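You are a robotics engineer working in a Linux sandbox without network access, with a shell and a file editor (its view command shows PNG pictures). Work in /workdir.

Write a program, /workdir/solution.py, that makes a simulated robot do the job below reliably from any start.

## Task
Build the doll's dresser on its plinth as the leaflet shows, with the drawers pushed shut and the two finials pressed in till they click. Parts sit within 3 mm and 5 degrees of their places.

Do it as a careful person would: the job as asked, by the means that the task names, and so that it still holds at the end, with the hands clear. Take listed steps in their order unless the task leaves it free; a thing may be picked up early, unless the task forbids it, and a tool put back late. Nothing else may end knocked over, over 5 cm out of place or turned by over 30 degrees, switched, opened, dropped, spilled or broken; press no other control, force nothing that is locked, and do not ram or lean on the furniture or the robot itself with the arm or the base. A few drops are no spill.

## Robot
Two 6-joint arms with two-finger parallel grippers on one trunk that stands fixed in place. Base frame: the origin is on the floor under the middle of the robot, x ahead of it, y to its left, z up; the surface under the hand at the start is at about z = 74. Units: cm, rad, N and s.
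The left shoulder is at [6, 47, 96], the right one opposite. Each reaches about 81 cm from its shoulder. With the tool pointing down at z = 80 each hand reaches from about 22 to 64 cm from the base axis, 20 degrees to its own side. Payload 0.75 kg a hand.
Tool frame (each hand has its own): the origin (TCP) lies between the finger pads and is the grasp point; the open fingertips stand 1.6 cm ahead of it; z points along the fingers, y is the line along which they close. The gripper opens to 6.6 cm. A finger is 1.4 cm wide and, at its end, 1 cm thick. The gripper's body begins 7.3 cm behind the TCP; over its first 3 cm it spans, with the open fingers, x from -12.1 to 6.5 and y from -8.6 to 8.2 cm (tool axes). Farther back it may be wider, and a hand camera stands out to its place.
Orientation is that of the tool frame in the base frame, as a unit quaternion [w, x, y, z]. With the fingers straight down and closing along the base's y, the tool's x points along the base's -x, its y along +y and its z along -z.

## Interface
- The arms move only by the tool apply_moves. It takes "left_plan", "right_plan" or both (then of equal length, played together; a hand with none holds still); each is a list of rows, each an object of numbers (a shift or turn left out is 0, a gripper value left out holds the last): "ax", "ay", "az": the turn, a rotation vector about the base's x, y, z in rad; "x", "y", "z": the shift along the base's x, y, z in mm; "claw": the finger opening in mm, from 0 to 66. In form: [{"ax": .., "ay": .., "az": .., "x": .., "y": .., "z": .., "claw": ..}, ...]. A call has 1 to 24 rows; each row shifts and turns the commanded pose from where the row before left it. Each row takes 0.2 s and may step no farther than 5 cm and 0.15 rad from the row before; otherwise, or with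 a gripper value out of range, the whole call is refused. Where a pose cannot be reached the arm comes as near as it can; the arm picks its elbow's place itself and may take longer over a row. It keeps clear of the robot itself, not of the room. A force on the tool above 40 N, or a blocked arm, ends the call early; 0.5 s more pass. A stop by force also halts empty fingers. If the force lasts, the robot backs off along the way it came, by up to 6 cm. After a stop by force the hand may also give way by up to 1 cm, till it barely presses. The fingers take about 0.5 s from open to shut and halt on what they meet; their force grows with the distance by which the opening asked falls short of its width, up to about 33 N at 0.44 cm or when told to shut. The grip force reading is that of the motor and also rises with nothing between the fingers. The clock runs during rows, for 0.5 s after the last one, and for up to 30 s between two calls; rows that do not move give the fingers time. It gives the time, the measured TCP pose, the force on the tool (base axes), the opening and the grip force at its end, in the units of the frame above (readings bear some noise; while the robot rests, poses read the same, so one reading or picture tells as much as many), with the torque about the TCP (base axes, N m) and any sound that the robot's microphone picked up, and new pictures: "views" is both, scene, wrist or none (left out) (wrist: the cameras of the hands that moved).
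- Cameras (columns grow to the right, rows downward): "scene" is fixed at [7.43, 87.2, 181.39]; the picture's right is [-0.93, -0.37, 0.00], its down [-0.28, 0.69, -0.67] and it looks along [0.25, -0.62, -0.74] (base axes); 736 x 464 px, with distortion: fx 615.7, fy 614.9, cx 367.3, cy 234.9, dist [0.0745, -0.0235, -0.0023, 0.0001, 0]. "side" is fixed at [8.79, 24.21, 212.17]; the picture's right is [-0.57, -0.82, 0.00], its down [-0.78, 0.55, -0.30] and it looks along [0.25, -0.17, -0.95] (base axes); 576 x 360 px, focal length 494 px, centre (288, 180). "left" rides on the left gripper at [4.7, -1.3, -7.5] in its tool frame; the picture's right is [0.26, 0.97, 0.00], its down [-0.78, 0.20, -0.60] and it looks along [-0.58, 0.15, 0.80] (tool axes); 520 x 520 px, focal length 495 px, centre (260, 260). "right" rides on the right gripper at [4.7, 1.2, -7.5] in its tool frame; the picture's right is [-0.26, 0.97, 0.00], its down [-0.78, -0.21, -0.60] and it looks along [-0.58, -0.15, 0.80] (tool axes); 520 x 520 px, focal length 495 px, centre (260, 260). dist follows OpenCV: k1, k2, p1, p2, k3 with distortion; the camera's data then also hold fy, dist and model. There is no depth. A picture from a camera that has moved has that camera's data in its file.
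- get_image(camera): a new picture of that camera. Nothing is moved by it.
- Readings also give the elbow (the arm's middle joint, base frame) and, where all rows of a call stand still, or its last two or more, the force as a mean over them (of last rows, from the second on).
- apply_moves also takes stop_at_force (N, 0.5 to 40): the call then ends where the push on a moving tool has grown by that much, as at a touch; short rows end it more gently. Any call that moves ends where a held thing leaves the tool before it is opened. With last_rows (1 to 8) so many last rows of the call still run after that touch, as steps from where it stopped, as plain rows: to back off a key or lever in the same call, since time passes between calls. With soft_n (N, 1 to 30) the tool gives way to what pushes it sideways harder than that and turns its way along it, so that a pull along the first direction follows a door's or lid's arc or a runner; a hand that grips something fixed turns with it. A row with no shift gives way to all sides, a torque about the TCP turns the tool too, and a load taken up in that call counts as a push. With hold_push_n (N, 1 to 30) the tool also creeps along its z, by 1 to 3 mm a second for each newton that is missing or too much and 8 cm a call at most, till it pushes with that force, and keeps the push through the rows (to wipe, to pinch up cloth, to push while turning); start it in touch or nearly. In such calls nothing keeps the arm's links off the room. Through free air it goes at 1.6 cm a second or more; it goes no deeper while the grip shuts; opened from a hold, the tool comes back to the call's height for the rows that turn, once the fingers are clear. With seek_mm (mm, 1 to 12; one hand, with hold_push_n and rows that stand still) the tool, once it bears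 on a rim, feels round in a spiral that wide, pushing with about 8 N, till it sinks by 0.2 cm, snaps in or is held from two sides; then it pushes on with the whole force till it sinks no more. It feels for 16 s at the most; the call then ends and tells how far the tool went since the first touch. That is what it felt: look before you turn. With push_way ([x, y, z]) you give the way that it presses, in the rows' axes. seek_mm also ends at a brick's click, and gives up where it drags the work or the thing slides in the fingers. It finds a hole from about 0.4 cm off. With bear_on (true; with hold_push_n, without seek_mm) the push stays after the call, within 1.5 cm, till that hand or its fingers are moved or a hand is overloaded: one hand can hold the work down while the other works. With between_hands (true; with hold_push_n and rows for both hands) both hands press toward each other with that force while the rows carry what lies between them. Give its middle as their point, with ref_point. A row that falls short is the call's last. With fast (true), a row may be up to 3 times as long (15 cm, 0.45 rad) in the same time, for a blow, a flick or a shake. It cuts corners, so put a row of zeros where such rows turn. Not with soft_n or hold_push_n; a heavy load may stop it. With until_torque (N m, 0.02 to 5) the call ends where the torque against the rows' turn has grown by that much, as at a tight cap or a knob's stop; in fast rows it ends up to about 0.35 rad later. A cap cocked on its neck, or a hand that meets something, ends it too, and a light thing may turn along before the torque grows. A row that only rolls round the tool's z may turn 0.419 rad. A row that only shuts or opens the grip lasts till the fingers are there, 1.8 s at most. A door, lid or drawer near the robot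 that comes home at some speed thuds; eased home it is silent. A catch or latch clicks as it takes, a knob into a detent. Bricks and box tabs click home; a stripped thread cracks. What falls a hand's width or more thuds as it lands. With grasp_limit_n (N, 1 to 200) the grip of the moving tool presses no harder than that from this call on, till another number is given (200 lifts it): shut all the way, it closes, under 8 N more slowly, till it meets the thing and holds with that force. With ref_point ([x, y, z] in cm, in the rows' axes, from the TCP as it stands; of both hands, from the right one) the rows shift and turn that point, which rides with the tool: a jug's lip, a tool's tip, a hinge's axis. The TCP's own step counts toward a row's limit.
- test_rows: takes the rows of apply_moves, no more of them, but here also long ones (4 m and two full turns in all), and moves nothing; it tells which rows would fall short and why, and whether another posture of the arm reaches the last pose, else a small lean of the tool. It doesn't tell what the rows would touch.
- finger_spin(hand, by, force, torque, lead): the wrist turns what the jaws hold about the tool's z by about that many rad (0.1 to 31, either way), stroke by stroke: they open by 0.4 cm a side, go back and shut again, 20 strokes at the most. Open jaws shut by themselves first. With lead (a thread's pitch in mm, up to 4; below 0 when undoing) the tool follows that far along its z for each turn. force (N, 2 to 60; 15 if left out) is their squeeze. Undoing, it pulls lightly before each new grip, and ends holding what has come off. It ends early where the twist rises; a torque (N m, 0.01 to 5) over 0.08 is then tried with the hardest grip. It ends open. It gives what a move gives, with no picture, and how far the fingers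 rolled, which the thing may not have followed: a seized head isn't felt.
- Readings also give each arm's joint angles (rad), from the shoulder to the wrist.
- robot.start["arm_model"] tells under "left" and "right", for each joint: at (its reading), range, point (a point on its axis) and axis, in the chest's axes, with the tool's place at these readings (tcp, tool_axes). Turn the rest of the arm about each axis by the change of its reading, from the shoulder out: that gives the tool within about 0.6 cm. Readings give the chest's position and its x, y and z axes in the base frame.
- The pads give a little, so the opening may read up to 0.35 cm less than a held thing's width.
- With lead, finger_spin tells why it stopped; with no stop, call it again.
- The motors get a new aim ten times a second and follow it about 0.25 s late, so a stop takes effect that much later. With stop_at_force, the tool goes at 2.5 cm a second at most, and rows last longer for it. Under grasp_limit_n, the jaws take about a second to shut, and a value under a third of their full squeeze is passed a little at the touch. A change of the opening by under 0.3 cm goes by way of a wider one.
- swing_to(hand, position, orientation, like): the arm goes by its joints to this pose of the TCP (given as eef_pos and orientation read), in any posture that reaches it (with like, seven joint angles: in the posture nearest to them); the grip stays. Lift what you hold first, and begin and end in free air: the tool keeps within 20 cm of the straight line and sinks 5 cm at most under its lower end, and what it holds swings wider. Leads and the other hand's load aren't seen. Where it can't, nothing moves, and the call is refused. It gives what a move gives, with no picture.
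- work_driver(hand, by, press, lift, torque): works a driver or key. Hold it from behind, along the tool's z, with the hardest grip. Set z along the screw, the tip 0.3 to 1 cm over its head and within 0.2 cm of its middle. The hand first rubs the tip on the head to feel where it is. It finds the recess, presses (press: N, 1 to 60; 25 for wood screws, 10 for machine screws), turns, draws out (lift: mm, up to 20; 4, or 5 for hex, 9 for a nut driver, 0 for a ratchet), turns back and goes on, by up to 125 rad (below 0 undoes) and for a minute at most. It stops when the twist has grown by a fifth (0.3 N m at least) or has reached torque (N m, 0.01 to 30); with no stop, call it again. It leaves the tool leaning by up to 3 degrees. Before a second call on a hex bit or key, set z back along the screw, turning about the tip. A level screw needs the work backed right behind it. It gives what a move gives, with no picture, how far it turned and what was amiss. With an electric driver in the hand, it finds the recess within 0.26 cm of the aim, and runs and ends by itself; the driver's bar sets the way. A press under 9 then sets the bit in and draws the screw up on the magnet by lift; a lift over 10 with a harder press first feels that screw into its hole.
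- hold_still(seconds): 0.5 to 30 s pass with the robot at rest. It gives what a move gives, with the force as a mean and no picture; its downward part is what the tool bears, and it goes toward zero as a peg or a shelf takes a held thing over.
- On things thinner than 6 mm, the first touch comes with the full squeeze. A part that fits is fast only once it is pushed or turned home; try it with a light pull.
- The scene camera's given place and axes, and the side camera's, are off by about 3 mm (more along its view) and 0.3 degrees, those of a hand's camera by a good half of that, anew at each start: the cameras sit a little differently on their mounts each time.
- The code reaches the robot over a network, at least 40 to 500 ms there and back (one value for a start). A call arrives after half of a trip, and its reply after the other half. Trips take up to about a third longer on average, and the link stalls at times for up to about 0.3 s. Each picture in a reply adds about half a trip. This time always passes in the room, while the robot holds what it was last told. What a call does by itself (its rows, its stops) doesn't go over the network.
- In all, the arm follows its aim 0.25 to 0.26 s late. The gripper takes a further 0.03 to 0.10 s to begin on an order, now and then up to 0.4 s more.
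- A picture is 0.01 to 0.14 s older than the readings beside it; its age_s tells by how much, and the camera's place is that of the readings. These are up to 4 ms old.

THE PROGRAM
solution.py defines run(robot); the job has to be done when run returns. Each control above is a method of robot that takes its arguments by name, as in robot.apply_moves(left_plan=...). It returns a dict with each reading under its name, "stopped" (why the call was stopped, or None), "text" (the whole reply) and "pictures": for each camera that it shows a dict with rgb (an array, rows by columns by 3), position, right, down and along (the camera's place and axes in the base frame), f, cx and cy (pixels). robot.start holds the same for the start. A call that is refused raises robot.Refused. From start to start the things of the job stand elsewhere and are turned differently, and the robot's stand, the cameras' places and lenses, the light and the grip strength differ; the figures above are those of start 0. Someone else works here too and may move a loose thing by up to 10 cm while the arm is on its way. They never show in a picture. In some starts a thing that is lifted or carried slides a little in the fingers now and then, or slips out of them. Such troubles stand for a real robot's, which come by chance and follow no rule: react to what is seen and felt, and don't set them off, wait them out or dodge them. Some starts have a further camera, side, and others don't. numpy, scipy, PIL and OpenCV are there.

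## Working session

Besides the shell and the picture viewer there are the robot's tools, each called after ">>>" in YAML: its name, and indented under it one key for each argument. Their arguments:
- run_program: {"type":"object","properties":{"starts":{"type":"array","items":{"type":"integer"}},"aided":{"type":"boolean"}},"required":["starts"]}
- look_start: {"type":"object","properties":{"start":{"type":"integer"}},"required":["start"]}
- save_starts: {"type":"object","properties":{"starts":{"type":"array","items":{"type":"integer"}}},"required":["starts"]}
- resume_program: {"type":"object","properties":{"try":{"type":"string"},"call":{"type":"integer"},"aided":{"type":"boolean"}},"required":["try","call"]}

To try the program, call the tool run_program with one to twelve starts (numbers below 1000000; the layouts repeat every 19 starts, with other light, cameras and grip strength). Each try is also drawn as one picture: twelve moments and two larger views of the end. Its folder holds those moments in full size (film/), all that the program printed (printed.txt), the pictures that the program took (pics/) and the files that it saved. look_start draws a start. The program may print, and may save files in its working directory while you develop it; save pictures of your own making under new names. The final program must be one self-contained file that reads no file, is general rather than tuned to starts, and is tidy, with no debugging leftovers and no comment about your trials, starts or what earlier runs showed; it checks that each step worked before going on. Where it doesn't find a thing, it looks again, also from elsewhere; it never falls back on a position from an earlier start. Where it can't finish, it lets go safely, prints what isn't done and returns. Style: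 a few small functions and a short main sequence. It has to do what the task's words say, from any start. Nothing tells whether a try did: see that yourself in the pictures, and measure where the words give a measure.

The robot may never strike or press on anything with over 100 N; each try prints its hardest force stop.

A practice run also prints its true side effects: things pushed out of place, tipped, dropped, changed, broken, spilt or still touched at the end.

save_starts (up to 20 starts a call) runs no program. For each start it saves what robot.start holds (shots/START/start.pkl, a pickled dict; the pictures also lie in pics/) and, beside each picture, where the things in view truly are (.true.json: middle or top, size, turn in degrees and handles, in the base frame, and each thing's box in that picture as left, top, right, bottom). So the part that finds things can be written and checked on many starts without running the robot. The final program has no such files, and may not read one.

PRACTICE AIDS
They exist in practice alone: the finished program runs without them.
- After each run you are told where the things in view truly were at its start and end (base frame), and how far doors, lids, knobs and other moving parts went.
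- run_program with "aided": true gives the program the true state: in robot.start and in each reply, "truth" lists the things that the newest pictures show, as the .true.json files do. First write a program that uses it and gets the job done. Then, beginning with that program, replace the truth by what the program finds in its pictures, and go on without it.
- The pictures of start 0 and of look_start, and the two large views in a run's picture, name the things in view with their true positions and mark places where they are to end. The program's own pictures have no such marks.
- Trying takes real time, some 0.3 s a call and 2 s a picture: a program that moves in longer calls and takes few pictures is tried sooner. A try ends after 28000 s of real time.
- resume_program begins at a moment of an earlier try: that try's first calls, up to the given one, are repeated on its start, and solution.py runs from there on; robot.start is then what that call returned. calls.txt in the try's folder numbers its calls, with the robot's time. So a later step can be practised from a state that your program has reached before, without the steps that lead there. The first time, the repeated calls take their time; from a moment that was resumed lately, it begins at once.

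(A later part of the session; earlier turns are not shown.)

```bash
cd /workdir && cat src/f_cell.py
```

```text
# ---------------------------------------------------------------- finding things

RESTS = [turn(X, a) for a in (0, 180, 90, -90)] + [turn(Y, a) for a in (90, -90)]


def resting_poses(shape, yaw_step):
    """The ways in which a part can lie on the mat, at the origin."""
    for rest in RESTS:
        corners = place(rest, shape.starts)
        height = -corners[:, 2].min()
        foot = np.ptp(corners[corners[:, 2] < .05 - height], axis=0)
        if foot[:2].max() > height and (foot[:2].min() > height or np.ptp(corners[:, 2]) < 1.5):
            yield from (shift(z=height) @ turn(Z, yaw) @ rest for yaw in range(0, 360, yaw_step))


def on_mat(point, margin=0):
    return (abs(point[..., :2] - (-6, 0)) < np.add((15, 34), margin)).all()


class Misfit:
    """Where a view shows other colours than the known things should give, and what would explain that."""

    def __init__(self, view, things):
        self.view = view.halved()
        self.drawing = draw(self.view, things)
        self.actual, expected = tint(self.view.rgb), tint(self.drawing.colours)[self.drawing.face]
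        self.usable = (self.drawing.face > 0) & ~self.drawing.hidden
        for name in ("mat", "table"):
            ground = self.usable & np.isin(self.drawing.owners[self.drawing.face], [i for i, t in enumerate(things) if t.name == name])
            if ground.sum() > 2000:
                expected[ground] += np.median((self.actual - expected)[ground], axis=0).clip(-.25, .25)
        self.error = np.where(self.usable, np.minimum(np.square(self.actual - expected).sum(2), .25), 0)

    def spots(self):
        """The middles of the patches on or near the mat that are not explained, the largest first."""
        patches = cv2.morphologyEx(np.uint8(self.error > .06), cv2.MORPH_OPEN, np.ones((4, 4)))
        _, _, stats, middles = cv2.connectedComponentsWithStats(patches)
        return [middles[i] for i in np.argsort(-stats[1:, 4]) + 1
                if stats[i, 4] > 40 and on_mat(self.view.on_plane(middles[i], 0), (2, 12))]

    def best_near(self, name, T, reach):
        """How much a part explains at best when slid from T by up to reach pixels, and its pose then."""
        drawing = draw(self.view, [Thing(name, T)])
        shown = np.uint8((drawing.face > 0) & ((drawing.near > .9 * self.drawing.near) | self.drawing.hidden))
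        x, y, width, height = cv2.boundingRect(shown)
        if not width:
            return 0, T
        tints, gain = np.round(tint(drawing.colours)[drawing.face[y:y + height, x:x + width]] * 3), 0
        shown, window = shown[y:y + height, x:x + width] > 0, np.s_[y:y + height + 2 * reach, x:x + width + 2 * reach]
        for kind in np.unique(tints[shown], axis=0):
            mask = shown & (tints == kind).all(2)
            colour = tint(drawing.colours)[drawing.face[y:y + height, x:x + width][mask]].mean(0)
            after = np.minimum(np.square(self.actual - colour).sum(2) * .5, .25) * self.usable
            gain = gain + cv2.matchTemplate(np.pad(np.float32(self.error - after), reach)[window], np.float32(mask), cv2.TM_CCORR)
        pixel = self.view.project(T[:3, 3]) + np.array(np.unravel_index(gain.argmax(), gain.shape))[::-1] - reach
        return gain.max(), pose(self.view.on_plane(pixel, T[2, 3]), T[:3, :3])


def find_kit(picture):
    """The kit's frame in the robot's, from the green mat and what is fixed on it, or None."""
    given, height = camera_pose(picture), 76.5
    view = View(picture, Thing("camera", given))
    grid = np.moveaxis(np.mgrid[0:110:.5, -80:80:.5, height:height + 1][..., 0], 0, -1)
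    from_above = cv2.remap(view.rgb, np.float32(view.project(grid)), None, cv2.INTER_LINEAR)
    redness, yellowness = np.moveaxis(tint(from_above), -1, 0)
    green = np.float32((redness < -.12) & (yellowness > -.12) & (from_above[..., 1] > 35))
    outline, options = np.moveaxis(np.mgrid[-42:42:.5, -42:42:.5, 0:1][..., 0], 0, -1), []
    for yaw in range(-45, 46):
        beyond = (abs(place(shift(6) @ turn(Z, -yaw), outline.reshape(-1, 3))[:, :2]) - (15, 34)).max(1)
        fits = cv2.matchTemplate(green, np.float32((beyond < 0) - 1. * ((beyond > 0) & (beyond < 3))).reshape(168, 168), cv2.TM_CCORR)
        options.append((fits.max(), yaw, *np.unravel_index(fits.argmax(), fits.shape)))
    _, yaw, row, column = max(options)
    view.camera.expect(inv(shift(*grid[row + 84, column + 84]) @ turn(Z, yaw)) @ given, spread(2, 2, 2, .01, .01, .03))
    things = [Thing(name, np.eye(4)) for name in ("mat", "table")] + [Thing(name, shift(*at)) for name, *at in HOLDERS]
    fit([view], things, [view.camera], ((8, 6), (4, 3), (3,)))
    kit = given @ inv(view.camera.pose)
    if sum(thing.edges_found - .4 * thing.edges_in_view for thing in things) > 0:
        return pose(kit[:3, 3], rotation(Z, np.arctan2(kit[1, 0], kit[0, 0])))


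class Cell:
    """The arms and all that is known to be around them."""

    def __init__(self, robot, kit):
        self.robot, self.setbacks, self.views = robot, 0, []
        self.arms = left, right = [Arm(robot, name, kit) for name in ("left", "right")]
        left.other, right.other = right, left
        self.fixtures = [Thing(name, np.eye(4)) for name in ("mat", "table")]
        self.keep_off = [Thing("platform", inv(kit)), Thing("leaflet", shift(11, 0, -1.8) @ turn(Y, 30))]
        self.parts = [Thing(name, shift(*at), IN_HOLDER) for name, *at in HOLDERS]
        self.parts[0].goal, self.parts[0].doubt = self.parts[0].pose, IN_PLACE

    @property
    def lost(self):
        return sorted(KIT - collections.Counter(part.name for part in self.parts))

    @property
    def held(self):
        return [part for part in self.parts if part.holder]

    @property
    def open_steps(self):
        return [step for step in STEPS if not self.built(step)]

    def built(self, step):
        return next((part for part in self.parts if np.array_equal(part.goal, step.goal)), None)

    def load(self, arm):
        return next((part for part in self.parts if part.holder is arm), None)

    def scenery(self, but=None):
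        return self.fixtures + [part for part in self.parts if part is not but] + [p for arm in self.arms for p in arm.parts()]

    def obstacles(self, but=None):
        return self.fixtures + self.keep_off + [part for part in self.parts if part is not but and not part.holder]

    def photo(self, arm):
        return View(self.robot.get_image(camera=arm.name)["pictures"][arm.name], arm.camera)

    def look(self, *arms):
        """Corrects the arms and the parts by new pictures of these arms' cameras."""
        self.study([self.photo(arm) for arm in arms])

    def study(self, views):
        self.views = views
        for view in views:
            self.align(view)
        for arm, doubt in zip(self.arms, fit(views, self.scenery(), self.arms + self.parts)):
            arm.home, arm.doubt = arm.error, doubt + .02 * DRIFT
        for view in views:
            self.tell_colours(view)

    def align(self, view):
        """Lays the drawing on a picture by the arm that took it, from several beginnings if it fits poorly."""
        arm, things, options = view.camera.holder, self.scenery(), []
        steps = [rough_aim(view, things, arm), np.zeros(9), *dice.multivariate_normal(np.zeros(9), 1.5 * arm.doubt, 10)]
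        for error in arm.error + np.array(steps):
            arm.nudge(error - arm.error)
            fit([view], things, [arm], ((14, 8), (4, 3)))
            found, in_view = np.sum([(t.edges_found, t.edges_in_view) for t in things if t.holder is not arm], 0)
            options.append((2.5 * found - in_view - 2 * arm.from_home() @ inv(arm.doubt) @ arm.from_home(), arm.error))
            if found > .65 * in_view:
                break
        arm.nudge(max(options, key=lambda option: option[0])[1] - arm.error)

    def tell_colours(self, view):
        """Names each loose drawer by the colour that its front has shown so far."""
        things, (redness, yellowness) = self.scenery(), np.moveaxis(tint(view.rgb), -1, 0)
        drawing, votes = draw(view, things), np.int8(redness > .55) - (yellowness < -.3)
        for index, part in enumerate(things):
            if part.name in DRAWERS and part.goal is None and part.seen:
                front = np.flatnonzero(drawing.owners == index)[:6]
                part.redness += votes[np.isin(drawing.face, front) & ~drawing.hidden].sum()
                part.name = DRAWERS[int(part.redness < 0)] if abs(part.redness) > 20 else part.name

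    def calibrate(self, view):
        """Finds how a hand's camera sits on its mount, by the fingertips in its picture."""
        camera, fingers, options = view.camera, view.camera.holder.parts(), []
        fingers[0].doubt = fingers[1].doubt = IN_PLACE
        for x, y in itertools.product((0, -.25, .25), repeat=2):
            camera.pose = camera.home @ shift(x, y)
            doubt, = fit([view], fingers, [camera], ((14, 9), (6, 4), (3,)))
            options.append((fingers[0].merit + fingers[1].merit, camera.pose, doubt))
        _, camera.pose, camera.doubt = max(options, key=lambda option: option[0])

    def fitting(self, views, candidates, but=None):
        """Those candidates whose edges can be laid on the pictures', the best first."""
        for part in candidates:
            fit(views, self.scenery(but) + [part], [part], ((10, 6), (4, 3)))
        return sorted([part for part in candidates if part.clearly_seen], key=lambda part: -part.merit)

    def resting_at(self, view, spot, height):
        """Where a point lies that is seen at a spot and is so high above the dresser, the mat or the table."""
        for part in sorted([part for part in self.parts if part.goal is not None], key=lambda part: -part.goal[2, 3]):
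            at = view.on_plane(spot, part.goal[2, 3] + part.shape.high[2] + height)
            if part.shape.high[2] < 1 and (abs(at - part.goal[:3, 3]) < part.shape.high)[:2].all():
                return at
        at = view.on_plane(spot, height)
        return at if on_mat(at) else view.on_plane(spot, height - 1.8)

    def identify(self, view, misfit, spot):
        """The lost part that explains a spot of the picture, in its holder, in the dresser or lying anyhow."""
        berths = [(name, shift(*at)) for name, *at in HOLDERS] + [(step.name, step.goal) for step in STEPS]
        for upright in (True, False):
            options = [(*misfit.best_near(name, T, 1), name) for name, T in berths if name in self.lost]
            for name in self.lost:
                for T in [T for T in resting_poses(SHAPES[name], 20) if (T[2, 2] > .9) == upright]:
                    T = pose(self.resting_at(misfit.view, spot, T[2, 3]), T[:3, :3])
                    options.append((*misfit.best_near(name, T, 20), name))
            options.sort(key=lambda option: -option[0])
            candidates = [Thing(name, T, ON_MAT) for gain, T, name in options[:5] if gain > 5]
            found = [(misfit.best_near(part.name, part.pose, 1)[0], part) for part in self.fitting([view], candidates)
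                     if not any(part.overlaps(known) for known in self.parts)]
            gain, part = max(found, key=lambda pair: pair[0], default=(0, None))
            if gain > 5:
                return part

    def search(self, view):
        """Looks in one picture for the lost parts."""
        tried = []
        while self.lost and len(tried) < 6:
            misfit = Misfit(view, self.scenery())
            spots = [spot for spot in misfit.spots() if all(norm(spot - old) > 12 for old in tried)]
            if not spots:
                return
            tried.append(spots[0])
            part = self.identify(view, misfit, spots[0])
            if part:
                part.home = part.pose
                self.parts.append(part)
                self.tell_colours(view)

    def seek(self, parts):
        """Takes parts for lost, and looks for them in the last pictures."""
        self.parts = [part for part in self.parts if part not in parts]
        for view in self.views if parts else ():
            self.search(view)
```

```bash
cd /workdir && cat src/g_room.py src/h_plan.py
```

```text
# ---------------------------------------------------------------- keeping clear

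BODY_BALLS = np.array([*[(-.4, y, -8.6, 2.9) for y in (-6, -3, 0, 3, 6)], (-9, 0, -11.3, 4), (-5, 0, -11.5, 2.6),
                       (-1, 0, -12, 3.8), (0, 0, -16, 3.8), (0, 0, -20, 4)])
FINGER_BALLS = np.array([(0, .45, 1, .85), (0, .45, -.3, .9), (.1, 1.3, -2.2, 1.9), (-.4, 1.6, -5.3, 2.8)])
FINGER_POINTS = np.vstack([skin((-.65, .65, 0, .9, -.5, 1.6), .55), skin((-1.15, 1.35, .25, 2.3, -2.7, -1.1), .7),
                           skin((-2.7, 1.6, .25, 2.9, -4.3, -3.4), .9)])


def on_both_fingers(rows, opening):
    """Points or balls of one finger, for both fingers at each opening."""
    half = np.asarray(opening, float)[..., None, None] / 2 * np.eye(rows.shape[1])[1]
    return np.concatenate([rows + half, (rows + half) * (1, -1, 1, 1)[:rows.shape[1]]], -2)


def hand_balls(arm, T, opening, fingers=FINGER_BALLS):
    """The middles and radii of balls that cover the hand at each tool pose."""
    body = np.vstack([BODY_BALLS, (5.3, 1.4 * arm.sign, -8.2, 1.5)])
    balls = np.concatenate([np.broadcast_to(body, (len(T), *body.shape)),
                            on_both_fingers(fingers, np.broadcast_to(opening, len(T)))], 1)
    return place(T, balls[..., :3]), balls[0, :, 3]


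def link_balls(places):
    shoulder, elbow, wrist = places[:, 1], places[:, 2], places[:, 4]
    balls = [shoulder + k * (elbow - shoulder) for k in (.35, .55, .8, 1)] + [elbow + k * (wrist - elbow) for k in np.arange(1, 7) / 7]
    return np.stack(balls, 1), np.array([6] * 4 + [4.5] * 6)


def arm_balls(arm, q, opening, load=None, **fingers):
    _, places, T = arm.chain(np.reshape(q, (-1, 6)))
    pieces = [hand_balls(arm, T, opening, **fingers), link_balls(places)]
    if load:
        points = skin(np.ravel([load.shape.low, load.shape.high], "F"), 2.5)
        pieces.append((place(T @ load.pose, points), np.zeros(len(points))))
    return np.concatenate([middles for middles, _ in pieces], 1), np.concatenate([radii for _, radii in pieces])


def ball_gaps(first, second):
    """The gap between each set of balls of the first and each of the second."""
    (a, a_radii), (b, b_radii) = first, second
    flat_a, flat_b = np.float32(a.reshape(-1, 3)), np.float32(b.reshape(-1, 3))
    squares = np.square(flat_a).sum(1)[:, None] + np.square(flat_b).sum(1) - 2 * flat_a @ flat_b.T
    distances = np.sqrt(np.maximum(squares, 0)).reshape(*a.shape[:2], *b.shape[:2])
    return ((distances - np.float32(b_radii)).min(3) - a_radii[:, None]).min(1)


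def room(points, radii, things, far=3):
    """For each set of balls, the gap to the nearest of the things' boxes."""
    radii, flat = np.broadcast_to(radii, points.shape[:2]).ravel(), np.float32(points.reshape(-1, 3))
    gaps, axes = np.full(len(flat), float(far)), flat.T.copy()
    for thing in things:
        corners, near = place(thing.where, thing.shape.starts), np.arange(len(flat))
        for axis in (2, 1, 0):
            near = near[abs(axes[axis, near] - (corners[:, axis].max() + corners[:, axis].min()) / 2)
                        < np.ptp(corners[:, axis]) / 2 + far + radii[near]]
        local = place(inv(thing.where), flat[near]).T.copy()
        for box in thing.shape.boxes if len(near) else ():
            out = abs(local - box.mean(1)[:, None]) - np.diff(box) / 2
            distance = np.sqrt(np.square(np.maximum(out, 0)).sum(0)) + np.minimum(out.max(0), 0)
            gaps[near] = np.minimum(gaps[near], distance - radii[near])
    return gaps.reshape(points.shape[:2]).min(1)


FINE_FINGERS = np.vstack([np.c_[FINGER_POINTS, np.zeros(len(FINGER_POINTS))], FINGER_BALLS[-1:]])


def room_for_arm(arm, q, opening, things):
    """The gap between the arm and the things, or the arm's own links, at each posture."""
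    if not len(q):
        return np.zeros(0)
    points, radii = arm_balls(arm, q, opening, fingers=FINE_FINGERS)
    hand, links = points[:, :len(BODY_BALLS) + 1], points[:, -10:-3]
    own = norm(hand[:, :, None] - links[:, None], axis=3) - radii[:hand.shape[1], None] - radii[-10:-3]
    return np.minimum(room(points, radii, things), own.min((1, 2)) + 1)


def strain(q):
    """What a posture costs for being near the joints' limits."""
    margin = np.minimum(q - JOINT_RANGE[0], JOINT_RANGE[1] - q)
    return np.where(margin > 0, 8 * np.square(np.maximum(.35 - margin, 0)), np.inf).sum(-1)


def tightness(gap, least, enough):
    return np.where(gap < least, np.inf, 2 * np.square(np.maximum(1 - gap / enough, 0)))


def way_through(cell, arm, goal, opening):
    """Joint waypoints from where the arm is to goal that keep clear of everything, or None."""
    load, other, opening = cell.load(arm), arm.other, min(arm.opening, OPEN if opening is None else opening)
    things = cell.obstacles() + [part for part in cell.parts if part.holder is other]
    in_the_way = arm_balls(other, other.angles, other.opening)

    def gaps(q):
        found = np.minimum(room_for_arm(arm, q, opening, things), ball_gaps(arm_balls(arm, q, opening, load), in_the_way)[:, 0] - 1.4)
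        return np.minimum(found, room(place(arm.tool(q) @ load.pose, load.shape.points), 0, things)) if load else found

    if not ball_gaps(arm_balls(arm, goal, opening, load), in_the_way).item() > .7:
        return None
    ends = np.array([arm.angles, goal])
    end_gaps, end_places = np.minimum(gaps(ends), 2), arm.tool(ends)[:, :3, 3]

    def clear(q):
        from_ends = norm(arm.tool(q)[:, None, :3, 3] - end_places, axis=2)
        return gaps(q) > np.minimum((end_gaps - .25 + .2 * from_ends).min(1), 2)

    def sweep(a, b):
        return abs(a - b) @ (55, 55, 40, 15, 20, 8)

    lifts = [shift(-back, 0, up) for back in (0, 4, 10) for up in (0, 3, 7, 13, 20)][1:]
    lifts += [turn(Z, way) @ shift(out, 0, up) @ turn(Z, -way) for way in range(0, 360, 60) for out, up in ((2, 4), (4, 10))]
    near = [arm.solve(np.array([lift @ T for lift in lifts] + [T @ shift(z=-k) for k in (3, 7)])) for T in arm.tool(ends)]
    raised = [np.r_[q[0], lean, bend, q[3:]] for q in ends for lean in (.3, -.1, -.5) for bend in (1.2, 1.6)]
    anywhere = ends[0] + dice.random((80, 1)) * (ends[1] - ends[0]) + dice.normal((0, -.25, .1, 0, 0, 0), .25, (80, 6))
    nodes = np.vstack(near + [raised, anywhere])
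    nodes = nodes[np.isfinite(strain(nodes))]
    nodes = np.vstack([ends, nodes[clear(nodes)]])
    lengths, failures, checked = sweep(nodes[:, None], nodes) + 6, np.zeros(len(nodes)), set()
    for _ in range(250):
        before = dijkstra(lengths + (lengths > 0) * failures ** 2, indices=1, return_predecessors=True)[1]
        if before[0] < 0:
            break
        route = [0]
        while route[-1] != 1:
            route.append(before[route[-1]])
        for a, b in set(zip(route, route[1:])) - checked:
            if not clear(np.linspace(nodes[a], nodes[b], int(lengths[a, b] / 1.3))).all():
                lengths[a, b] = lengths[b, a] = 0
                failures[[a, b]] += 1
                break
            checked.add((a, b))
        else:
            return nodes[route]


def travel(cell, arm, goal, opening=None):
    """Takes an arm through free air to the joint angles goal."""
    waypoints = way_through(cell, arm, goal, opening)
    if waypoints is None:
        raise Mishap(f"no free way for the {arm.name} arm")
    pace, path = (2.2, .09) if cell.load(arm) else (3.5, .12), []
    for a, b in zip(waypoints, waypoints[1:]):
        poses = arm.tool(np.linspace(a, b, 9))
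        length = sum(abs(step_to(A, B)) for A, B in zip(poses, poses[1:]))
        count = int(1.4 * max(norm(length[:3]) / pace[0], norm(length[3:]) / pace[1], abs(b - a).max() / .2)) + 2
        path += [a + share * (b - a) for share in eased(count)] + [b]
    arm.follow(path, opening=opening)


RESTING = np.array([.3, -.35, 1.9, 0, 1.5, .3])


def go_to_work(cell, arm, poses, opening=None):
    """Takes an arm to the first of the poses in which it will work; an idle other arm makes room first."""
    other, postures = arm.other, arm.solve(np.array(poses))
    if not np.isfinite(postures).all():
        raise Mishap(f"that is out of the {arm.name} arm's reach")
    gap = ball_gaps(arm_balls(arm, postures, OPEN, cell.load(arm)), arm_balls(other, other.angles, OPEN)).min()
    if not cell.load(other) and (gap < 4.5 or way_through(cell, arm, postures[0], opening) is None):
        travel(cell, other, RESTING)
    travel(cell, arm, postures[0], opening)


def viewpoint(cell, arm, target, from_side, distances, beside=None):
    """Joint angles from which the arm's camera sees target past the balls beside, preferably from from_side."""
    choices = np.array(list(itertools.product(range(0, 360, 15), range(10, 90, 12), range(0, 360, 45), distances)))
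    bearing, rise, roll, distance = choices.T
    cameras = shift(*target) @ turn(Z, bearing) @ turn(Y, 90 + rise) @ turn(Z, roll) @ pose(-distance[:, None] * Z)
    q = arm.solve(cameras @ inv(arm.camera.pose))
    cost = strain(q) + distance / 8 + 2 * norm(cameras[:, :3, 2] + unit(from_side), axis=1) + .3 * abs(np.nan_to_num(q) - arm.angles).sum(1)
    best = np.argsort(cost)[:400]
    best = best[np.isfinite(cost[best])]
    cost = cost[best] + tightness(room_for_arm(arm, q[best], OPEN, cell.obstacles()), 2, 3)
    if beside and len(best):
        cost += tightness(ball_gaps(arm_balls(arm, q[best], OPEN), beside).min(1), 3.8, 8)
        marks = target + 2.5 * np.vstack([0 * Z, np.eye(3), -np.eye(3), 2 * Y, -2 * Y])
        rays = marks[:, None] + np.linspace(.05, .9, 12)[:, None] * (cameras[best, None, None, :3, 3] - marks[:, None])
        blocked = ball_gaps((rays.reshape(-1, 12, 3), np.zeros(12)), (beside[0][:1], beside[1])) < 0
        cost += 4 * blocked.reshape(len(best), -1).mean(1)
    if not np.isfinite(cost).any():
        raise Mishap(f"no view for the {arm.name} camera")
    return q[best[cost.argmin()]]


# ---------------------------------------------------------------- choosing grips

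def pinch(axis, width, xs, ys, zs, cost=0):
    """Places at which a part may be pinched along an axis, its width there, and what such a grip costs."""
    return [(axis, width, spot, cost) for spot in itertools.product(xs, ys, zs)]


def both(*values):
    return sorted({sign * value for value in values for sign in (1, -1)})


PINCHES = {
    "cupboard side": pinch(Y, .6, (-1.2, 0, 1.2), [0], both(1.2, 2.3)) + pinch(X, 4.5, [0], [0], both(1.5), 2),
    "rack side": pinch(Y, .6, both(0, .3), [0], (-2.5, .15, 2.7)) + pinch(X, 2.4, [0], [0], (-2.5, .15, 2.8), 2),
    "drawer shelf": pinch(X, 4.5, [0], both(1.5, 1.8, 2.1, 4.4, 4.8), [0]) + pinch(X, 4.5, [0], both(3.1), [.45], 1.5),
    "worktop": pinch(X, 5.8, [0], both(0, 1.5, 4.7, 6), [0]) + pinch(X, 5.8, [0], both(0, 3, 4.5), [.3], .5),
    "cornice": pinch(X, 3.7, [0], both(0, 1.5, 4.7, 6), [0]) + pinch(X, 3.7, [0], both(0, 1.5, 3, 4.5, 6), [.3], .5),
    "plate shelf": pinch(X, 2.4, [0], both(0, 1.5, 4.8), [0]) + pinch(Z, .6, [-.9], both(0, 1.5, 3), [0], .3)
    + pinch(Z, .6, [-.5], both(0, 1.5, 3), [0]),
    "back panel": pinch(X, .5, [0], both(0, 3.8), both(6.8)) + pinch(X, .5, [0], both(3.8), both(3)),
    **dict.fromkeys(DRAWERS, pinch(Y, 5.5, (-1.2, -.7, .6), [0], (-.3, .5)) + pinch(X, 4.5, [.65], both(1.9), (-.3, .5), .5)),
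    "finial": pinch(Y, 1.4, [0], [0], [.05]) + pinch(Y, 1.4, [0], [0], [.3], 1) + pinch(Y, 1.4, [0], [0], [.55], 2),
}
PAD = np.array([0, 0, 1.])
BACK_OFF, PUT_DOWN_COST, HANDOVER_COST = 3.5, 3, 3

Grips = collections.namedtuple("Grips", "tool width cost")
Berth = collections.namedtuple("Berth", "pose way length")
Leg = collections.namedtuple("Leg", "arm tool width")
Plan = collections.namedtuple("Plan", "cost part leg then")


def clear_of(width):
    return np.minimum(width + 1, OPEN)


def spins(name):
    """The turns about its own axis that leave a part looking the same."""
    return turn(Z, np.arange(0, 360, 20 if name == "finial" else 360))


def skew(name, tool):
    """The turn that would lay the fingers flat on a part, for poses of the tool in the part's frame."""
    return np.cross(tool[..., :3, 1], np.round(tool[..., :3, 1])) * (name != "finial")


@functools.cache
def grips_for(name, askew):
    """The tool's poses in the part's frame at which the fingers can pinch it, squarely or also askew."""
    found, leans = [], [(np.eye(3), 0)]
    if askew and name == "back panel":
        leans += [(rotation(axis, angle), 3) for axis in (Y, Z) for angle in (-.13, .13)]
    elif askew:
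        leans += [(rotation(Z, angle), 2 + 10 * abs(angle)) for angle in both(.12, .24, .3, .35)]
    for axis, width, spot, cost in PINCHES[name]:
        for side, angle, (lean, more) in itertools.product((1, -1), np.radians(range(0, 360, 6)), leans):
            along = rotation(axis, angle) @ np.roll(axis, 1)
            T = pose(spot, lean @ np.c_[np.cross(side * axis, along), side * axis, along]) @ shift(*-PAD)
            found.append((T, width, cost + more + .06 * norm(spot)))
    tool, width, cost = map(np.array, zip(*found))
    in_tool = place(inv(tool), SHAPES[name].points)
    depth = np.where(abs(in_tool[..., 0]) < 2, -in_tool[..., 2], 0).max(1).clip(0)
    return Grips(tool[depth < 4.5], width[depth < 4.5], (cost + .1 * depth)[depth < 4.5])


def grips_and_start(cell, part, berth, askew):
    """The grips on a part, and what each costs each arm to begin with; a held part has its present grip alone."""
    grips, turns = grips_for(part.name, askew), spins(part.name)
    grips = grips._replace(cost=grips.cost + cell.setbacks * dice.random(len(grips.cost)))
    if part.holder:
        grips = Grips(*[np.concatenate([column, [now]]) for column, now in zip(grips, (inv(part.pose), part.width, 0))])
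    present = np.tile(np.arange(len(grips.tool)) == len(grips.tool) - 1, len(turns))
    grips = Grips((turns[:, None] @ grips.tool).reshape(-1, 4, 4), *np.tile(grips[1:], len(turns)))
    if part.holder:
        return grips, {arm: np.where(present & (arm is part.holder), 0, np.inf) for arm in cell.arms}
    return grips, {arm: berth_costs(arm, part.name, berth, grips, cell.obstacles(but=part)) for arm in cell.arms}


def however_spun(part, costs):
    count = len(spins(part.name))
    return {arm: np.tile(cost.reshape(count, -1).min(0), count) for arm, cost in costs.items()}


def berth_costs(arm, name, berth, grips, things=None, among=True, opening=OPEN):
    """What each grip costs for taking a part from a berth or bringing it there; without things, by reach alone."""
    cost, tried = np.full(len(grips.tool), np.inf), np.flatnonzero(np.broadcast_to(among, len(grips.tool)))
    tried = tried[np.isfinite(strain(arm.solve(berth.pose @ grips.tool[tried])))]
    at, width = berth.pose @ grips.tool[tried], grips.width[tried]
    visits = [(at @ shift(z=-BACK_OFF), np.maximum(opening, clear_of(width))), (at @ shift(z=-1.5), clear_of(width)), (at, clear_of(width))]
    visits += [(shift(*-berth.way * berth.length * share) @ at, width) for share in (.3, .6, 1)]
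    q = arm.solve(np.array([T for T, _ in visits]))
    looking_up = np.maximum((at @ arm.camera.pose)[:, 2, 2] + .4, 0)
    cost[tried] = strain(q).max(0) + looking_up + np.where(np.ptp(np.nan_to_num(q), axis=0).max(1) < 1.5, 0, np.inf)
    for k in (2, 0, 5, 1, 3, 4) if things else ():
        left = np.isfinite(cost[tried])
        gaps = room_for_arm(arm, q[k, left], visits[k][1][left], things + [Thing(name, berth.pose)] * (k < 3))
        cost[tried[left]] += tightness(gaps, -.2, .6) / 2 + 2 * (gaps < .03)
    return cost


def free_berths(cell, part, liking):
    """Places on the mat where the part could be laid down, at the three spots with most room and liking."""
    spots = np.array([(x, y, 1) for x in range(-17, 6) for y in range(-30, 31)], float)
    things, berths = cell.obstacles(but=part), []
    holders = SHAPES["mat"].boxes[1:]
    space = norm(np.maximum(abs(spots[:, None] - holders.mean(2)) - np.ptp(holders, axis=2) / 2, 0), axis=2).min(1)
    merit = np.minimum(space, room(spots[:, None], 0, things[2:], 7)) + liking(spots)
    for _ in range(3):
        spot = spots[merit.argmax()]
        merit[norm(spots - spot, axis=1) < 6] = -np.inf
        for T in resting_poses(part.shape, 30):
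            T = shift(*spot[:2]) @ T
            points = np.maximum(place(T, part.shape.points), (-np.inf, -np.inf, .6))[None]
            if on_mat(points, -.5) and room(points, 0, things[:2]) > .5 and room(points, 0, things[2:]) > 1.4:
                berths.append(Berth(T, -Z, 3.5))
    return berths


def handover_costs(giver, taker, grips, given, taken):
    """What it costs for the two hands to hold the part at once, for each pair of grips."""
    balls = [hand_balls(arm, grips.tool[which], clear_of(grips.width[which])) for arm, which in ((giver, given), (taker, taken))]
    facing = grips.tool[given, :3, 2] @ grips.tool[taken, :3, 2].T
    return HANDOVER_COST + tightness(ball_gaps(*balls), 1.2, 3.5) + np.where(facing < .5, abs(facing + .2), np.inf)


def one_more_leg(cell, part, grips, to_go, so_far, berths):
    """The cost to the goal of each arm and grip, if the part is regripped once more, and how that is done."""
    costs = {arm: np.full(len(grips.tool), np.inf) for arm in cell.arms}
    how = {arm: np.full(len(grips.tool), None) for arm in cell.arms}

    def offer(arm, cost, ways):
        for index in np.flatnonzero(cost + grips.cost < costs[arm]):
            costs[arm][index], how[arm][index] = cost[index] + grips.cost[index], ways(index)

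    for giver in cell.arms:
        taker, given = giver.other, np.flatnonzero(np.isfinite(so_far[giver]))
        taken = np.argsort(to_go[taker])[:min(400, np.isfinite(to_go[taker]).sum())]
        if len(given) and len(taken) and part.name != "finial":
            pairs = np.full((len(grips.tool), len(taken)), np.inf)
            for some in np.array_split(given, len(given) // 100 + 1):
                pairs[some] = handover_costs(giver, taker, grips, some, taken) + to_go[taker][taken]
            best = taken[pairs.argmin(1)]
            offer(giver, pairs.min(1), lambda index: Leg(taker, grips.tool[best[index]], grips.width[best[index]]))

    def by_way_of(berth, things):
        downward = (berth.pose @ grips.tool)[:, 2, 2] < -.3
        onward = min((berth_costs(arm, part.name, berth, grips, things, downward & np.isfinite(to_go[arm])) + to_go[arm]).min()
                     for arm in cell.arms)
        return {arm: PUT_DOWN_COST + onward + berth_costs(
            arm, part.name, berth, grips, things, downward & np.isfinite(so_far[arm] + onward)) for arm in cell.arms}

    hopes = [min((cost + so_far[arm]).min() for arm, cost in by_way_of(berth, None).items()) for berth in berths]
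    for k in np.argsort(hopes)[:min(12, np.isfinite(hopes).sum())]:
        for arm, cost in by_way_of(berths[k], cell.obstacles(but=part)).items():
            offer(arm, cost, lambda index: berths[k])
    return costs, how


def way_up(part):
    return Berth(part.where, -Z, max(2.2, 3.5 - place(part.where, part.shape.starts)[:, 2].min()))


def way_out(part, step):
    """The berth in which a part lies: it comes out of the dresser as it went in, and else upward."""
    offset = part.where[:3, 3] - step.goal[:3, 3]
    if norm(np.cross(offset, step.way)) < .8 and -offset @ step.way < step.gates[0]:
        return Berth(part.where, step.way, step.gates[0] + 1 + offset @ step.way)
    return way_up(part)


def plan(cell, part, step, askew=False):
    """The cheapest way of a part to its goal: the grip to begin with, and what to do with it:
    a Leg to hand it over to, a Berth to lay it in, or None to fit it in."""
    grips, so_far = grips_and_start(cell, part, way_out(part, step), askew)
    goal = Berth(shift(*-step.way * step.short) @ step.goal, step.way, step.gates[0] + 1.2 - step.short)
    off_line = norm(np.cross(place(grips.tool, PAD[None])[:, 0], step.way), axis=1)
    on_edges = (norm(skew(part.name, grips.tool), axis=1) > .06) & (grips.width > 2)
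    unsteady = grips.cost + .2 * off_line + 8 * on_edges
    to_go = {arm: unsteady + berth_costs(arm, part.name, goal, grips, cell.obstacles(but=part), opening=0)
             + 2 * strain(arm.solve(shift(*-goal.way * goal.length) @ goal.pose @ grips.tool)) for arm in cell.arms}
    how, options = {arm: np.full(len(grips.tool), None) for arm in cell.arms}, []
    for legs in (1, 2, 3):
        for arm, cost in (to_go if part.holder else however_spun(part, to_go)).items():
            k = (so_far[arm] + cost).argmin()
            options.append(Plan(so_far[arm][k] + cost[k], part, Leg(arm, grips.tool[k], grips.width[k]), how[arm][k]))
        best = min(options, key=lambda option: option.cost)
        if best.cost < 3.5 * legs + 1 or legs == 3:
            return best
        if legs == 1:
            later = however_spun(part, to_go)
            berths = free_berths(cell, part, lambda at: -.15 * np.max([norm(at - arm.base[:3, 3], axis=1) for arm in cell.arms], 0))
        else:
            anyhow = {arm: np.zeros(len(grips.tool)) for arm in cell.arms}
            later = however_spun(part, one_more_leg(cell, part, grips, later, anyhow, berths)[0])
        to_go, how = one_more_leg(cell, part, grips, later, so_far, berths)


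def plan_aside(cell, part):
    """The cheapest way to be rid of a part: laid down, upright if it can be, away from here and from the
    dresser's front, or else let go as it hangs from the fingers, just over the mat."""
    grips, so_far = grips_and_start(cell, part, way_up(part), False)
    berths = free_berths(cell, part, lambda at: np.minimum(abs(at[:, 1]), norm(at - part.where[:3, 3], axis=1)).clip(0, 16) / 2)
    choices = [(4 * (berth.pose[2, 2] < .9), berth) for berth in berths]
    for berth in berths[::3] if part.holder else ():
        axes = (turn(Z, dice.uniform(0, 360)) @ turn(Y, 180) @ part.pose)[:3, :3]
        choices.append((20, berth._replace(pose=pose((*berth.pose[:2, 3], .6 - (part.shape.starts @ axes[2]).min()), axes))))
    options = [Plan(np.inf, part, None, None)]
    for (more, berth), arm in itertools.product(choices, cell.arms):
        cost = more + so_far[arm] + grips.cost + berth_costs(
            arm, part.name, berth, grips, cell.obstacles(but=part), np.isfinite(so_far[arm]))
        options.append(Plan(cost.min(), part, Leg(arm, grips.tool[cost.argmin()], grips.width[cost.argmin()]), berth))
    return min(options, key=lambda option: option.cost)


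def in_the_way(cell, parts, step):
    """A loose thing on the mat without which one of these parts could be brought to its goal."""
    known = cell.parts
    lying = [thing for thing in known if thing.doubt is ON_MAT and thing not in parts]
    for thing in sorted(lying, key=lambda thing: norm(thing.where[:2, 3] - (-8, 0))):
        cell.parts = [part for part in known if part is not thing]
        cost = min(plan(cell, part, step).cost for part in parts)
        cell.parts = known
        if np.isfinite(cost):
            return thing
```

```bash
cd /workdir && cat src/i_skills.py
```

```text
# ---------------------------------------------------------------- looking for parts

LOOKOUTS = [(-7, 22), (-7, -24), (-9, 3), (-7, -8), (4, 20), (4, -20), (-18, 26), (-18, -26), (-18, 0), (6, 0),
            (-4, 38), (-4, -38)]
FROM_ABOVE, FROM_ASIDE = np.array([-.5, -.3, 1]), np.array([-1, -.4, .5])


def check(cell, *arms):
    """Looks; a part that has gone from its place on the mat is sought in the same pictures."""
    cell.look(*arms)
    cell.seek([part for part in cell.parts if part.missed and part.doubt is ON_MAT])


def look_down_on(cell, x, y):
    """Looks at a place of the mat with the nearer of the free hands."""
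    arm = min(cell.arms, key=lambda arm: abs(arm.base[1, 3] - y) + 100 * bool(cell.load(arm)))
    posture = viewpoint(cell, arm, np.array([x, y, 0.]), FROM_ABOVE * (1, arm.sign, 1), (34, 40))
    go_to_work(cell, arm, [arm.tool(posture)], OPEN)
    check(cell, arm)
    if not arm.calibrated:
        cell.calibrate(*cell.views)
    cell.search(*cell.views)


def survey(cell):
    """Looks over the mat, place by place, till all parts are known and both cameras are calibrated."""
    for x, y in LOOKOUTS:
        if cell.lost or not all(arm.calibrated for arm in cell.arms):
            look_down_on(cell, x, y)


def go_watched(cell, arm, poses, point, opening=None):
    """Takes an arm to the first of its working poses, and the other hand's camera to where it sees a point."""
    watcher, postures = arm.other, arm.solve(np.array(poses))
    if not np.isfinite(postures).all():
        raise Mishap(f"that is out of the {arm.name} arm's reach")

    def watch():
        side, beside = FROM_ASIDE * (1, watcher.sign, 1), arm_balls(arm, [*postures[::-1], arm.angles], OPEN, cell.load(arm))
        travel(cell, watcher, viewpoint(cell, watcher, point, side, (20, 24, 29, 35), beside), OPEN)

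    try:
        watch()
        travel(cell, arm, postures[0], opening)
    except Mishap:
        travel(cell, watcher, RESTING)
        travel(cell, arm, postures[0], opening)
        with contextlib.suppress(Mishap):
            watch()


def refind(cell, part, guesses):
    """Tries other poses for a part whose edges fit the last pictures poorly; tells whether it is seen then."""
    if not part.clearly_seen:
        rivals = [Thing(part.name, T, 4 * part.doubt, part.holder) for T in [part.pose, *guesses]]
        for best in cell.fitting(cell.views, rivals, but=part)[:1]:
            if best.fits_better_than(part):
                part.pose, part.edges_found, part.edges_in_view = best.pose, best.edges_found, best.edges_in_view
    return part.seen


def check_hold(cell, part, *arms):
    """Finds how a part sits in the fingers, by these arms' cameras or both; tells how far it has slid."""
    if part.holder.opening < EMPTY:
        raise Mishap(f"the {part.name} has slipped out of the fingers")
    check(cell, *arms or cell.arms)
    slides = [shift(x, 0, z) for x, z in ((.6, 0), (-.6, 0), (0, .6), (0, 1.2), (.6, .8), (-.6, .8))]
    swings = [turn(Y, side * angle) for angle in (5, 10, 16, 23, 31, 40, 50, 62, 75, 90) for side in (1, -1)]
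    askew = part.home[:3, :3] @ skew(part.name, inv(part.home))
    squarings = [moved(np.eye(4), np.r_[0, 0, 0, -share * askew]) for share in (.5, 1) if part.doubt is ASKEW]
    guesses = [shift(*PAD) @ slip @ shift(*-PAD) @ part.home for slip in squarings + slides + swings]
    if not refind(cell, part, guesses) and part.edges_in_view > 1.5 * part.enough_edges:
        raise Mishap(f"the {part.name} is not to be seen in the {part.holder.name} hand")
    slip, part.home = norm(part.from_home() * (1, 1, 1, 4, 4, 4)), part.pose
    return slip


def view_dresser(cell):
    """Looks at the dresser from its front with each free hand."""
    free = [arm for arm in cell.arms if not cell.load(arm)]
    middle = Z * max(part.goal[2, 3] for part in cell.parts if part.goal is not None) / 2
    for arm in free:
        other, side = arm.other, FROM_ASIDE * (1, 1.5 * arm.sign, 1)
        beside = arm_balls(other, other.angles, OPEN, cell.load(other))
        travel(cell, arm, viewpoint(cell, arm, middle, side, (27, 31, 35), beside), OPEN)
    check(cell, *free)


# ---------------------------------------------------------------- handling

def take(cell, part, leg, then=()):
    """Closes a hand on a part, where it lies or where the other hand holds it."""
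    arm, planned, name = leg.arm, part.where, part.name

    def tool(before):
        return part.where @ leg.tool @ shift(z=-before)

    go_to_work(cell, arm, [tool(BACK_OFF), tool(0), *then], OPEN)
    for _ in range(3):
        if part.holder:
            check_hold(cell, part)
        else:
            check(cell, arm)
            cell.seek([part] if part in cell.parts and not part.seen else [])
        if part not in cell.parts or part.name != name or norm(step_to(planned, part.where) * (1, 1, 1, 6, 6, 6)) > 2:
            raise Mishap(f"the {name} is not where it was")
        if norm(step_to(arm.where, tool(BACK_OFF))[:3]) < 1:
            break
        arm.go(tool(BACK_OFF))
    arm.run_up(tool(1.5), tool(0)[:3, 2], .17 - .3 * norm(skew(name, leg.tool)), clear_of(leg.width))
    arm.slide(tool(0))
    if norm(step_to(arm.where, tool(0))[:3]) > .45:
        raise Mishap(f"the fingers do not get round the {name}")
    arm.grip(0)
    if not leg.width - .4 < arm.opening < leg.width + .7:
        raise Mishap(f"the fingers closed to {arm.opening} cm on the {name}")


def back_off(arm, width):
    arm.grip(clear_of(width))
    arm.slide(arm.where @ shift(z=-1.2))
    arm.go(arm.where @ shift(z=1.2 - BACK_OFF))


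def hold(part, leg):
    part.expect(inv(leg.tool), ASKEW if norm(skew(part.name, leg.tool)) > .06 else GRIPPED, leg.arm)
    part.width, leg.arm.clicked = leg.width, False


def pick_up(cell, part, leg, berth):
    lift = shift(*-berth.way * berth.length)
    take(cell, part, leg, [lift @ part.where @ leg.tool])
    hold(part, leg)
    leg.arm.slide(lift @ leg.arm.where)
    if part.doubt is ASKEW:
        check_hold(cell, part, leg.arm)


def let_go(part):
    arm = part.holder
    part.expect(part.where, LET_GO)
    part.clicked = arm.clicked
    back_off(arm, part.width)


def meeting(cell, part, leg):
    """The holder's joint angles at which the other hand can best take the part over."""
    giver, count = part.holder, 6000
    tools = np.array([inv(part.pose), leg.tool])
    middle = np.mean([arm.base[:3, 3] for arm in cell.arms], 0)
    at = np.c_[dice.uniform(-17, -8, count), middle[1] + dice.uniform(-8, 8, count), dice.uniform(9, 20, count)]
    poses = pose(at, Rotation.random(count, random_state=dice).as_matrix()) @ shift(*-tools[:, :3, 3].mean(0))
    visits = [(arm, arm.solve(poses @ tool @ shift(z=-back))) for arm, tool in zip((giver, leg.arm), tools) for back in (0, BACK_OFF)]
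    cost = sum(strain(q) + .05 * np.square(np.nan_to_num(q[:, 3])) for _, q in visits) + at[:, 2] / 10
    cost += sum(np.maximum((poses @ tool @ arm.camera.pose)[:, 2, 2] + .4, 0) for arm, tool in zip((giver, leg.arm), tools))
    best = np.argsort(cost)[:min(200, np.isfinite(cost).sum())]
    if len(best):
        gaps = [room_for_arm(arm, q[best], OPEN, cell.obstacles()) for arm, q in visits]
        gaps.append(room(place(poses[best], part.shape.points), 0, cell.obstacles()))
        gaps.append(.8 + ball_gaps(arm_balls(giver, visits[0][1][best], clear_of(part.width)),
                                   arm_balls(leg.arm, visits[2][1][best], clear_of(leg.width))).diagonal())
        cost = cost[best] + tightness(np.min(gaps, 0), 1.8, 3)
        if np.isfinite(cost).any():
            return visits[0][1][best[cost.argmin()]]
    raise Mishap(f"the hands cannot meet with the {part.name}")


def hand_over(cell, part, leg):
    giver, width = part.holder, part.width
    go_to_work(cell, giver, [giver.tool(meeting(cell, part, leg))])
    check_hold(cell, part, giver)
    take(cell, part, leg)
    hold(part, leg)
    back_off(giver, width)


def lay_down(cell, part, berth, look=True):
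    arm = part.holder

    def tool(above):
        return shift(z=above) @ berth.pose @ inv(part.pose)

    go_to_work(cell, arm, [tool(berth.length), tool(0) @ shift(z=-BACK_OFF), tool(0)])
    if look and check_hold(cell, part, arm) > 1:
        raise Mishap(f"the {part.name} has shifted in the fingers")
    with contextlib.suppress(*[Mishap] * (not look)):
        arm.go(tool(.5))
        arm.slide(tool(-.15))
    let_go(part)
    part.expect(pose((*part.pose[:2, 3], berth.pose[2, 3]), berth.pose[:3, :3]), ON_MAT)


# ---------------------------------------------------------------- joining

FINGERTIPS = np.array([(x, y, 1.6) for x in both(.6) for y in both(.85)])
PEEP = 3.5


def mates(cell, step):
    return [part for part in cell.parts if part.name == step.mates and part.goal is not None]


def joints(cell, step):
    """For each mate of a step, the point where the part will first touch it, and how far that lies off its place."""
    for mate in mates(cell, step):
        point = np.clip(place(inv(mate.goal), step.goal[:3, 3] - 10 * step.way), mate.shape.low, mate.shape.high)
        yield place(mate.goal, point), place(mate.pose, point) - place(mate.goal, point)


def mates_offset(cell, step):
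    return np.mean([off for _, off in joints(cell, step)], 0)


def still_to_go(cell, part, step):
    """How far the part is from home along its way, at the joint where it is farthest."""
    return max((point + off - place(part.where @ inv(step.goal), point)) @ step.way for point, off in joints(cell, step))


def short_of_goal(part, step):
    return step_to(part.where, step.goal)[:3] @ step.way


def in_line(cell, part, step):
    """Whether a part lies in its joints, be it not yet home."""
    aside = np.cross(step_to(step.goal, part.where)[:3] - mates_offset(cell, step), step.way)
    askew = np.cross(part.where[:3, 2], Z) if part.name == "finial" else step_to(step.goal, part.where)[3:]
    return norm(aside) < .4 and norm(askew) < .13 and -.35 < still_to_go(cell, part, step) < step.gates[-1] - .2


def found_in_joints(cell, part, step):
    """Seeks a part in the last pictures along the line on which it goes in."""
    return refind(cell, part, [shift(*-step.way * back) @ step.goal for back in (0, .4, .8, 1.3, 1.8)])


def watch_joint(cell, part, step):
    """Looks at a held part and at its mates, which one that is slid in may have tipped back."""
    for mate in mates(cell, step):
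        mate.pose = mate.home
    if check_hold(cell, part) > .7:
        raise Mishap(f"the {part.name} has shifted in the fingers")
    for mate in mates(cell, step) if step.way[0] else ():
        heel = mate.goal @ shift(mate.shape.high[0], 0, mate.shape.low[2] + .9)
        refind(cell, mate, [heel @ turn(Y, angle) @ inv(heel) @ mate.goal for angle in (3, 6, 10, 15)])
    if all(mate.missed for mate in mates(cell, step)):
        raise Mishap(f"the {step.mates} is not in its place")
    return still_to_go(cell, part, step)


def tool_for(part, step, before, aside=0):
    """The tool's pose at which a held part is so far before its goal."""
    return shift(*aside - step.way * before) @ step.goal @ inv(part.pose)


def pass_gate(cell, part, step, gate):
    """Pushes a held part through a gate; where it sticks, it is drawn back and aimed a little otherwise.
    Past the first gate the mates lean sideways as the part leads them, so it follows them that way no longer."""
    arm, first = part.holder, gate == step.gates[0]
    length = .65 if first else min(.65, step.gates[0] - gate - .8)
    for attempt in range(7):
        offset = mates_offset(cell, step) * (1 if first else np.maximum(step.way, Z))
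        aside = offset + step.high * Z + np.cross(dice.normal(0, .025 * min(attempt, 3), 3), step.way)
        arm.run_up(tool_for(part, step, gate + .35, aside), step.way, .07, length=length)
        for depth in (.5, .8):
            arm.slide(tool_for(part, step, gate - depth, aside))
            if arm.clicked or (left := watch_joint(cell, part, step)) < gate - .3:
                return
            if left > gate - .05 or (mates_offset(cell, step) - offset) @ step.way > .3:
                break
        arm.slide(shift(*-step.way * (gate + .6 - short_of_goal(part, step))) @ arm.where)
        watch_joint(cell, part, step)
    raise Mishap(f"the {part.name} does not go in")


def fit_in(cell, part, step):
    """Leads a held part through its gates, while the other hand's camera watches too, and lets go."""
    arm, last = part.holder, tool_for(part, step, step.short)
    mouth = step.goal[:3, 3] + step.way * ((part.shape.starts @ step.way).max() - step.gates[0])
    go_watched(cell, arm, [tool_for(part, step, step.gates[0] + 1.2), last @ shift(z=-BACK_OFF), last], mouth)
    watch_joint(cell, part, step)
    for gate in step.gates:
        if still_to_go(cell, part, step) > gate - .3:
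            pass_gate(cell, part, step, gate)
    rest = still_to_go(cell, part, step) - step.short
    end = tool_for(part, step, short_of_goal(part, step) - rest - .12, step.high / 2 * Z)
    for force in (0, 2, 4, 6) if part.name == "finial" else [0]:
        if rest > .1 and not arm.clicked:
            arm.slide(end, force * step.way)
    let_go(part)


@functools.cache
def pokes():
    """Poses of a shut hand that points more or less along z and has the foremost bit of its tips at the origin."""
    turns = np.array([turn(Z, bearing) @ turn(Y, tilt) @ turn(Z, roll - bearing) for tilt in range(0, 60, 12)
                      for bearing in range(0, 360, 30 if tilt else 360) for roll in range(0, 360, 30)])
    corners = place(turns, FINGERTIPS)
    weights = np.exp(corners[..., 2:] / .3)
    foremost = np.c_[((weights * corners).sum(1) / weights.sum(1))[:, :2], corners[..., 2].max(1)]
    return pose(-foremost) @ turns


def press(cell, part, step, force):
    """Pushes a part home with shut fingers, after a look between them."""
    facing = turn(Y, 90 if step.way[0] else 180) @ pokes()

    def tool(part_at, before):
        return shift(*place(part_at, step.spot) - before * step.way) @ facing

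    options = []
    for arm in cell.arms:
        start, end = arm.solve(tool(part.where, 2.5)), arm.solve(tool(step.goal, .5))
        cost = strain(start) + 3 * strain(end) + .4 * abs(np.nan_to_num(start) - arm.angles).sum(1)
        cost += 5 - 5 * facing[:, :3, 2] @ step.way + 2 * step.way[0] * abs(facing[:, 2, 2])
        fine = np.isfinite(cost)
        cost[fine] += tightness(room_for_arm(arm, start[fine], PEEP, cell.obstacles()), .5, 1.5)
        cost[fine] += tightness(room_for_arm(arm, end[fine], 0, cell.obstacles(but=part) + [Thing(part.name, step.goal)]), .2, .5)
        options.append((cost.min(), arm, cost.argmin()))
    cost, arm, choice = min(options, key=lambda option: option[0])
    if not np.isfinite(cost):
        raise Mishap(f"no fingertip gets at the {part.name}")
    facing, arm.clicked = facing[choice], False
    go_watched(cell, arm, [tool(part.where, 2.5), tool(step.goal, 0)], place(part.where, step.spot), PEEP)
    check(cell, *cell.arms)
    arm.run_up(tool(part.where, .6), step.way, .12, 0)
    arm.slide(tool(shift(*mates_offset(cell, step) * (1 - abs(step.way))) @ step.goal, -.15), force * step.way)
    arm.slide(shift(*-step.way) @ arm.where)
    arm.go(tool(step.goal, 2.5 + short_of_goal(part, step)), PEEP)
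    part.pose, part.clicked = step.goal, part.clicked or arm.clicked
```

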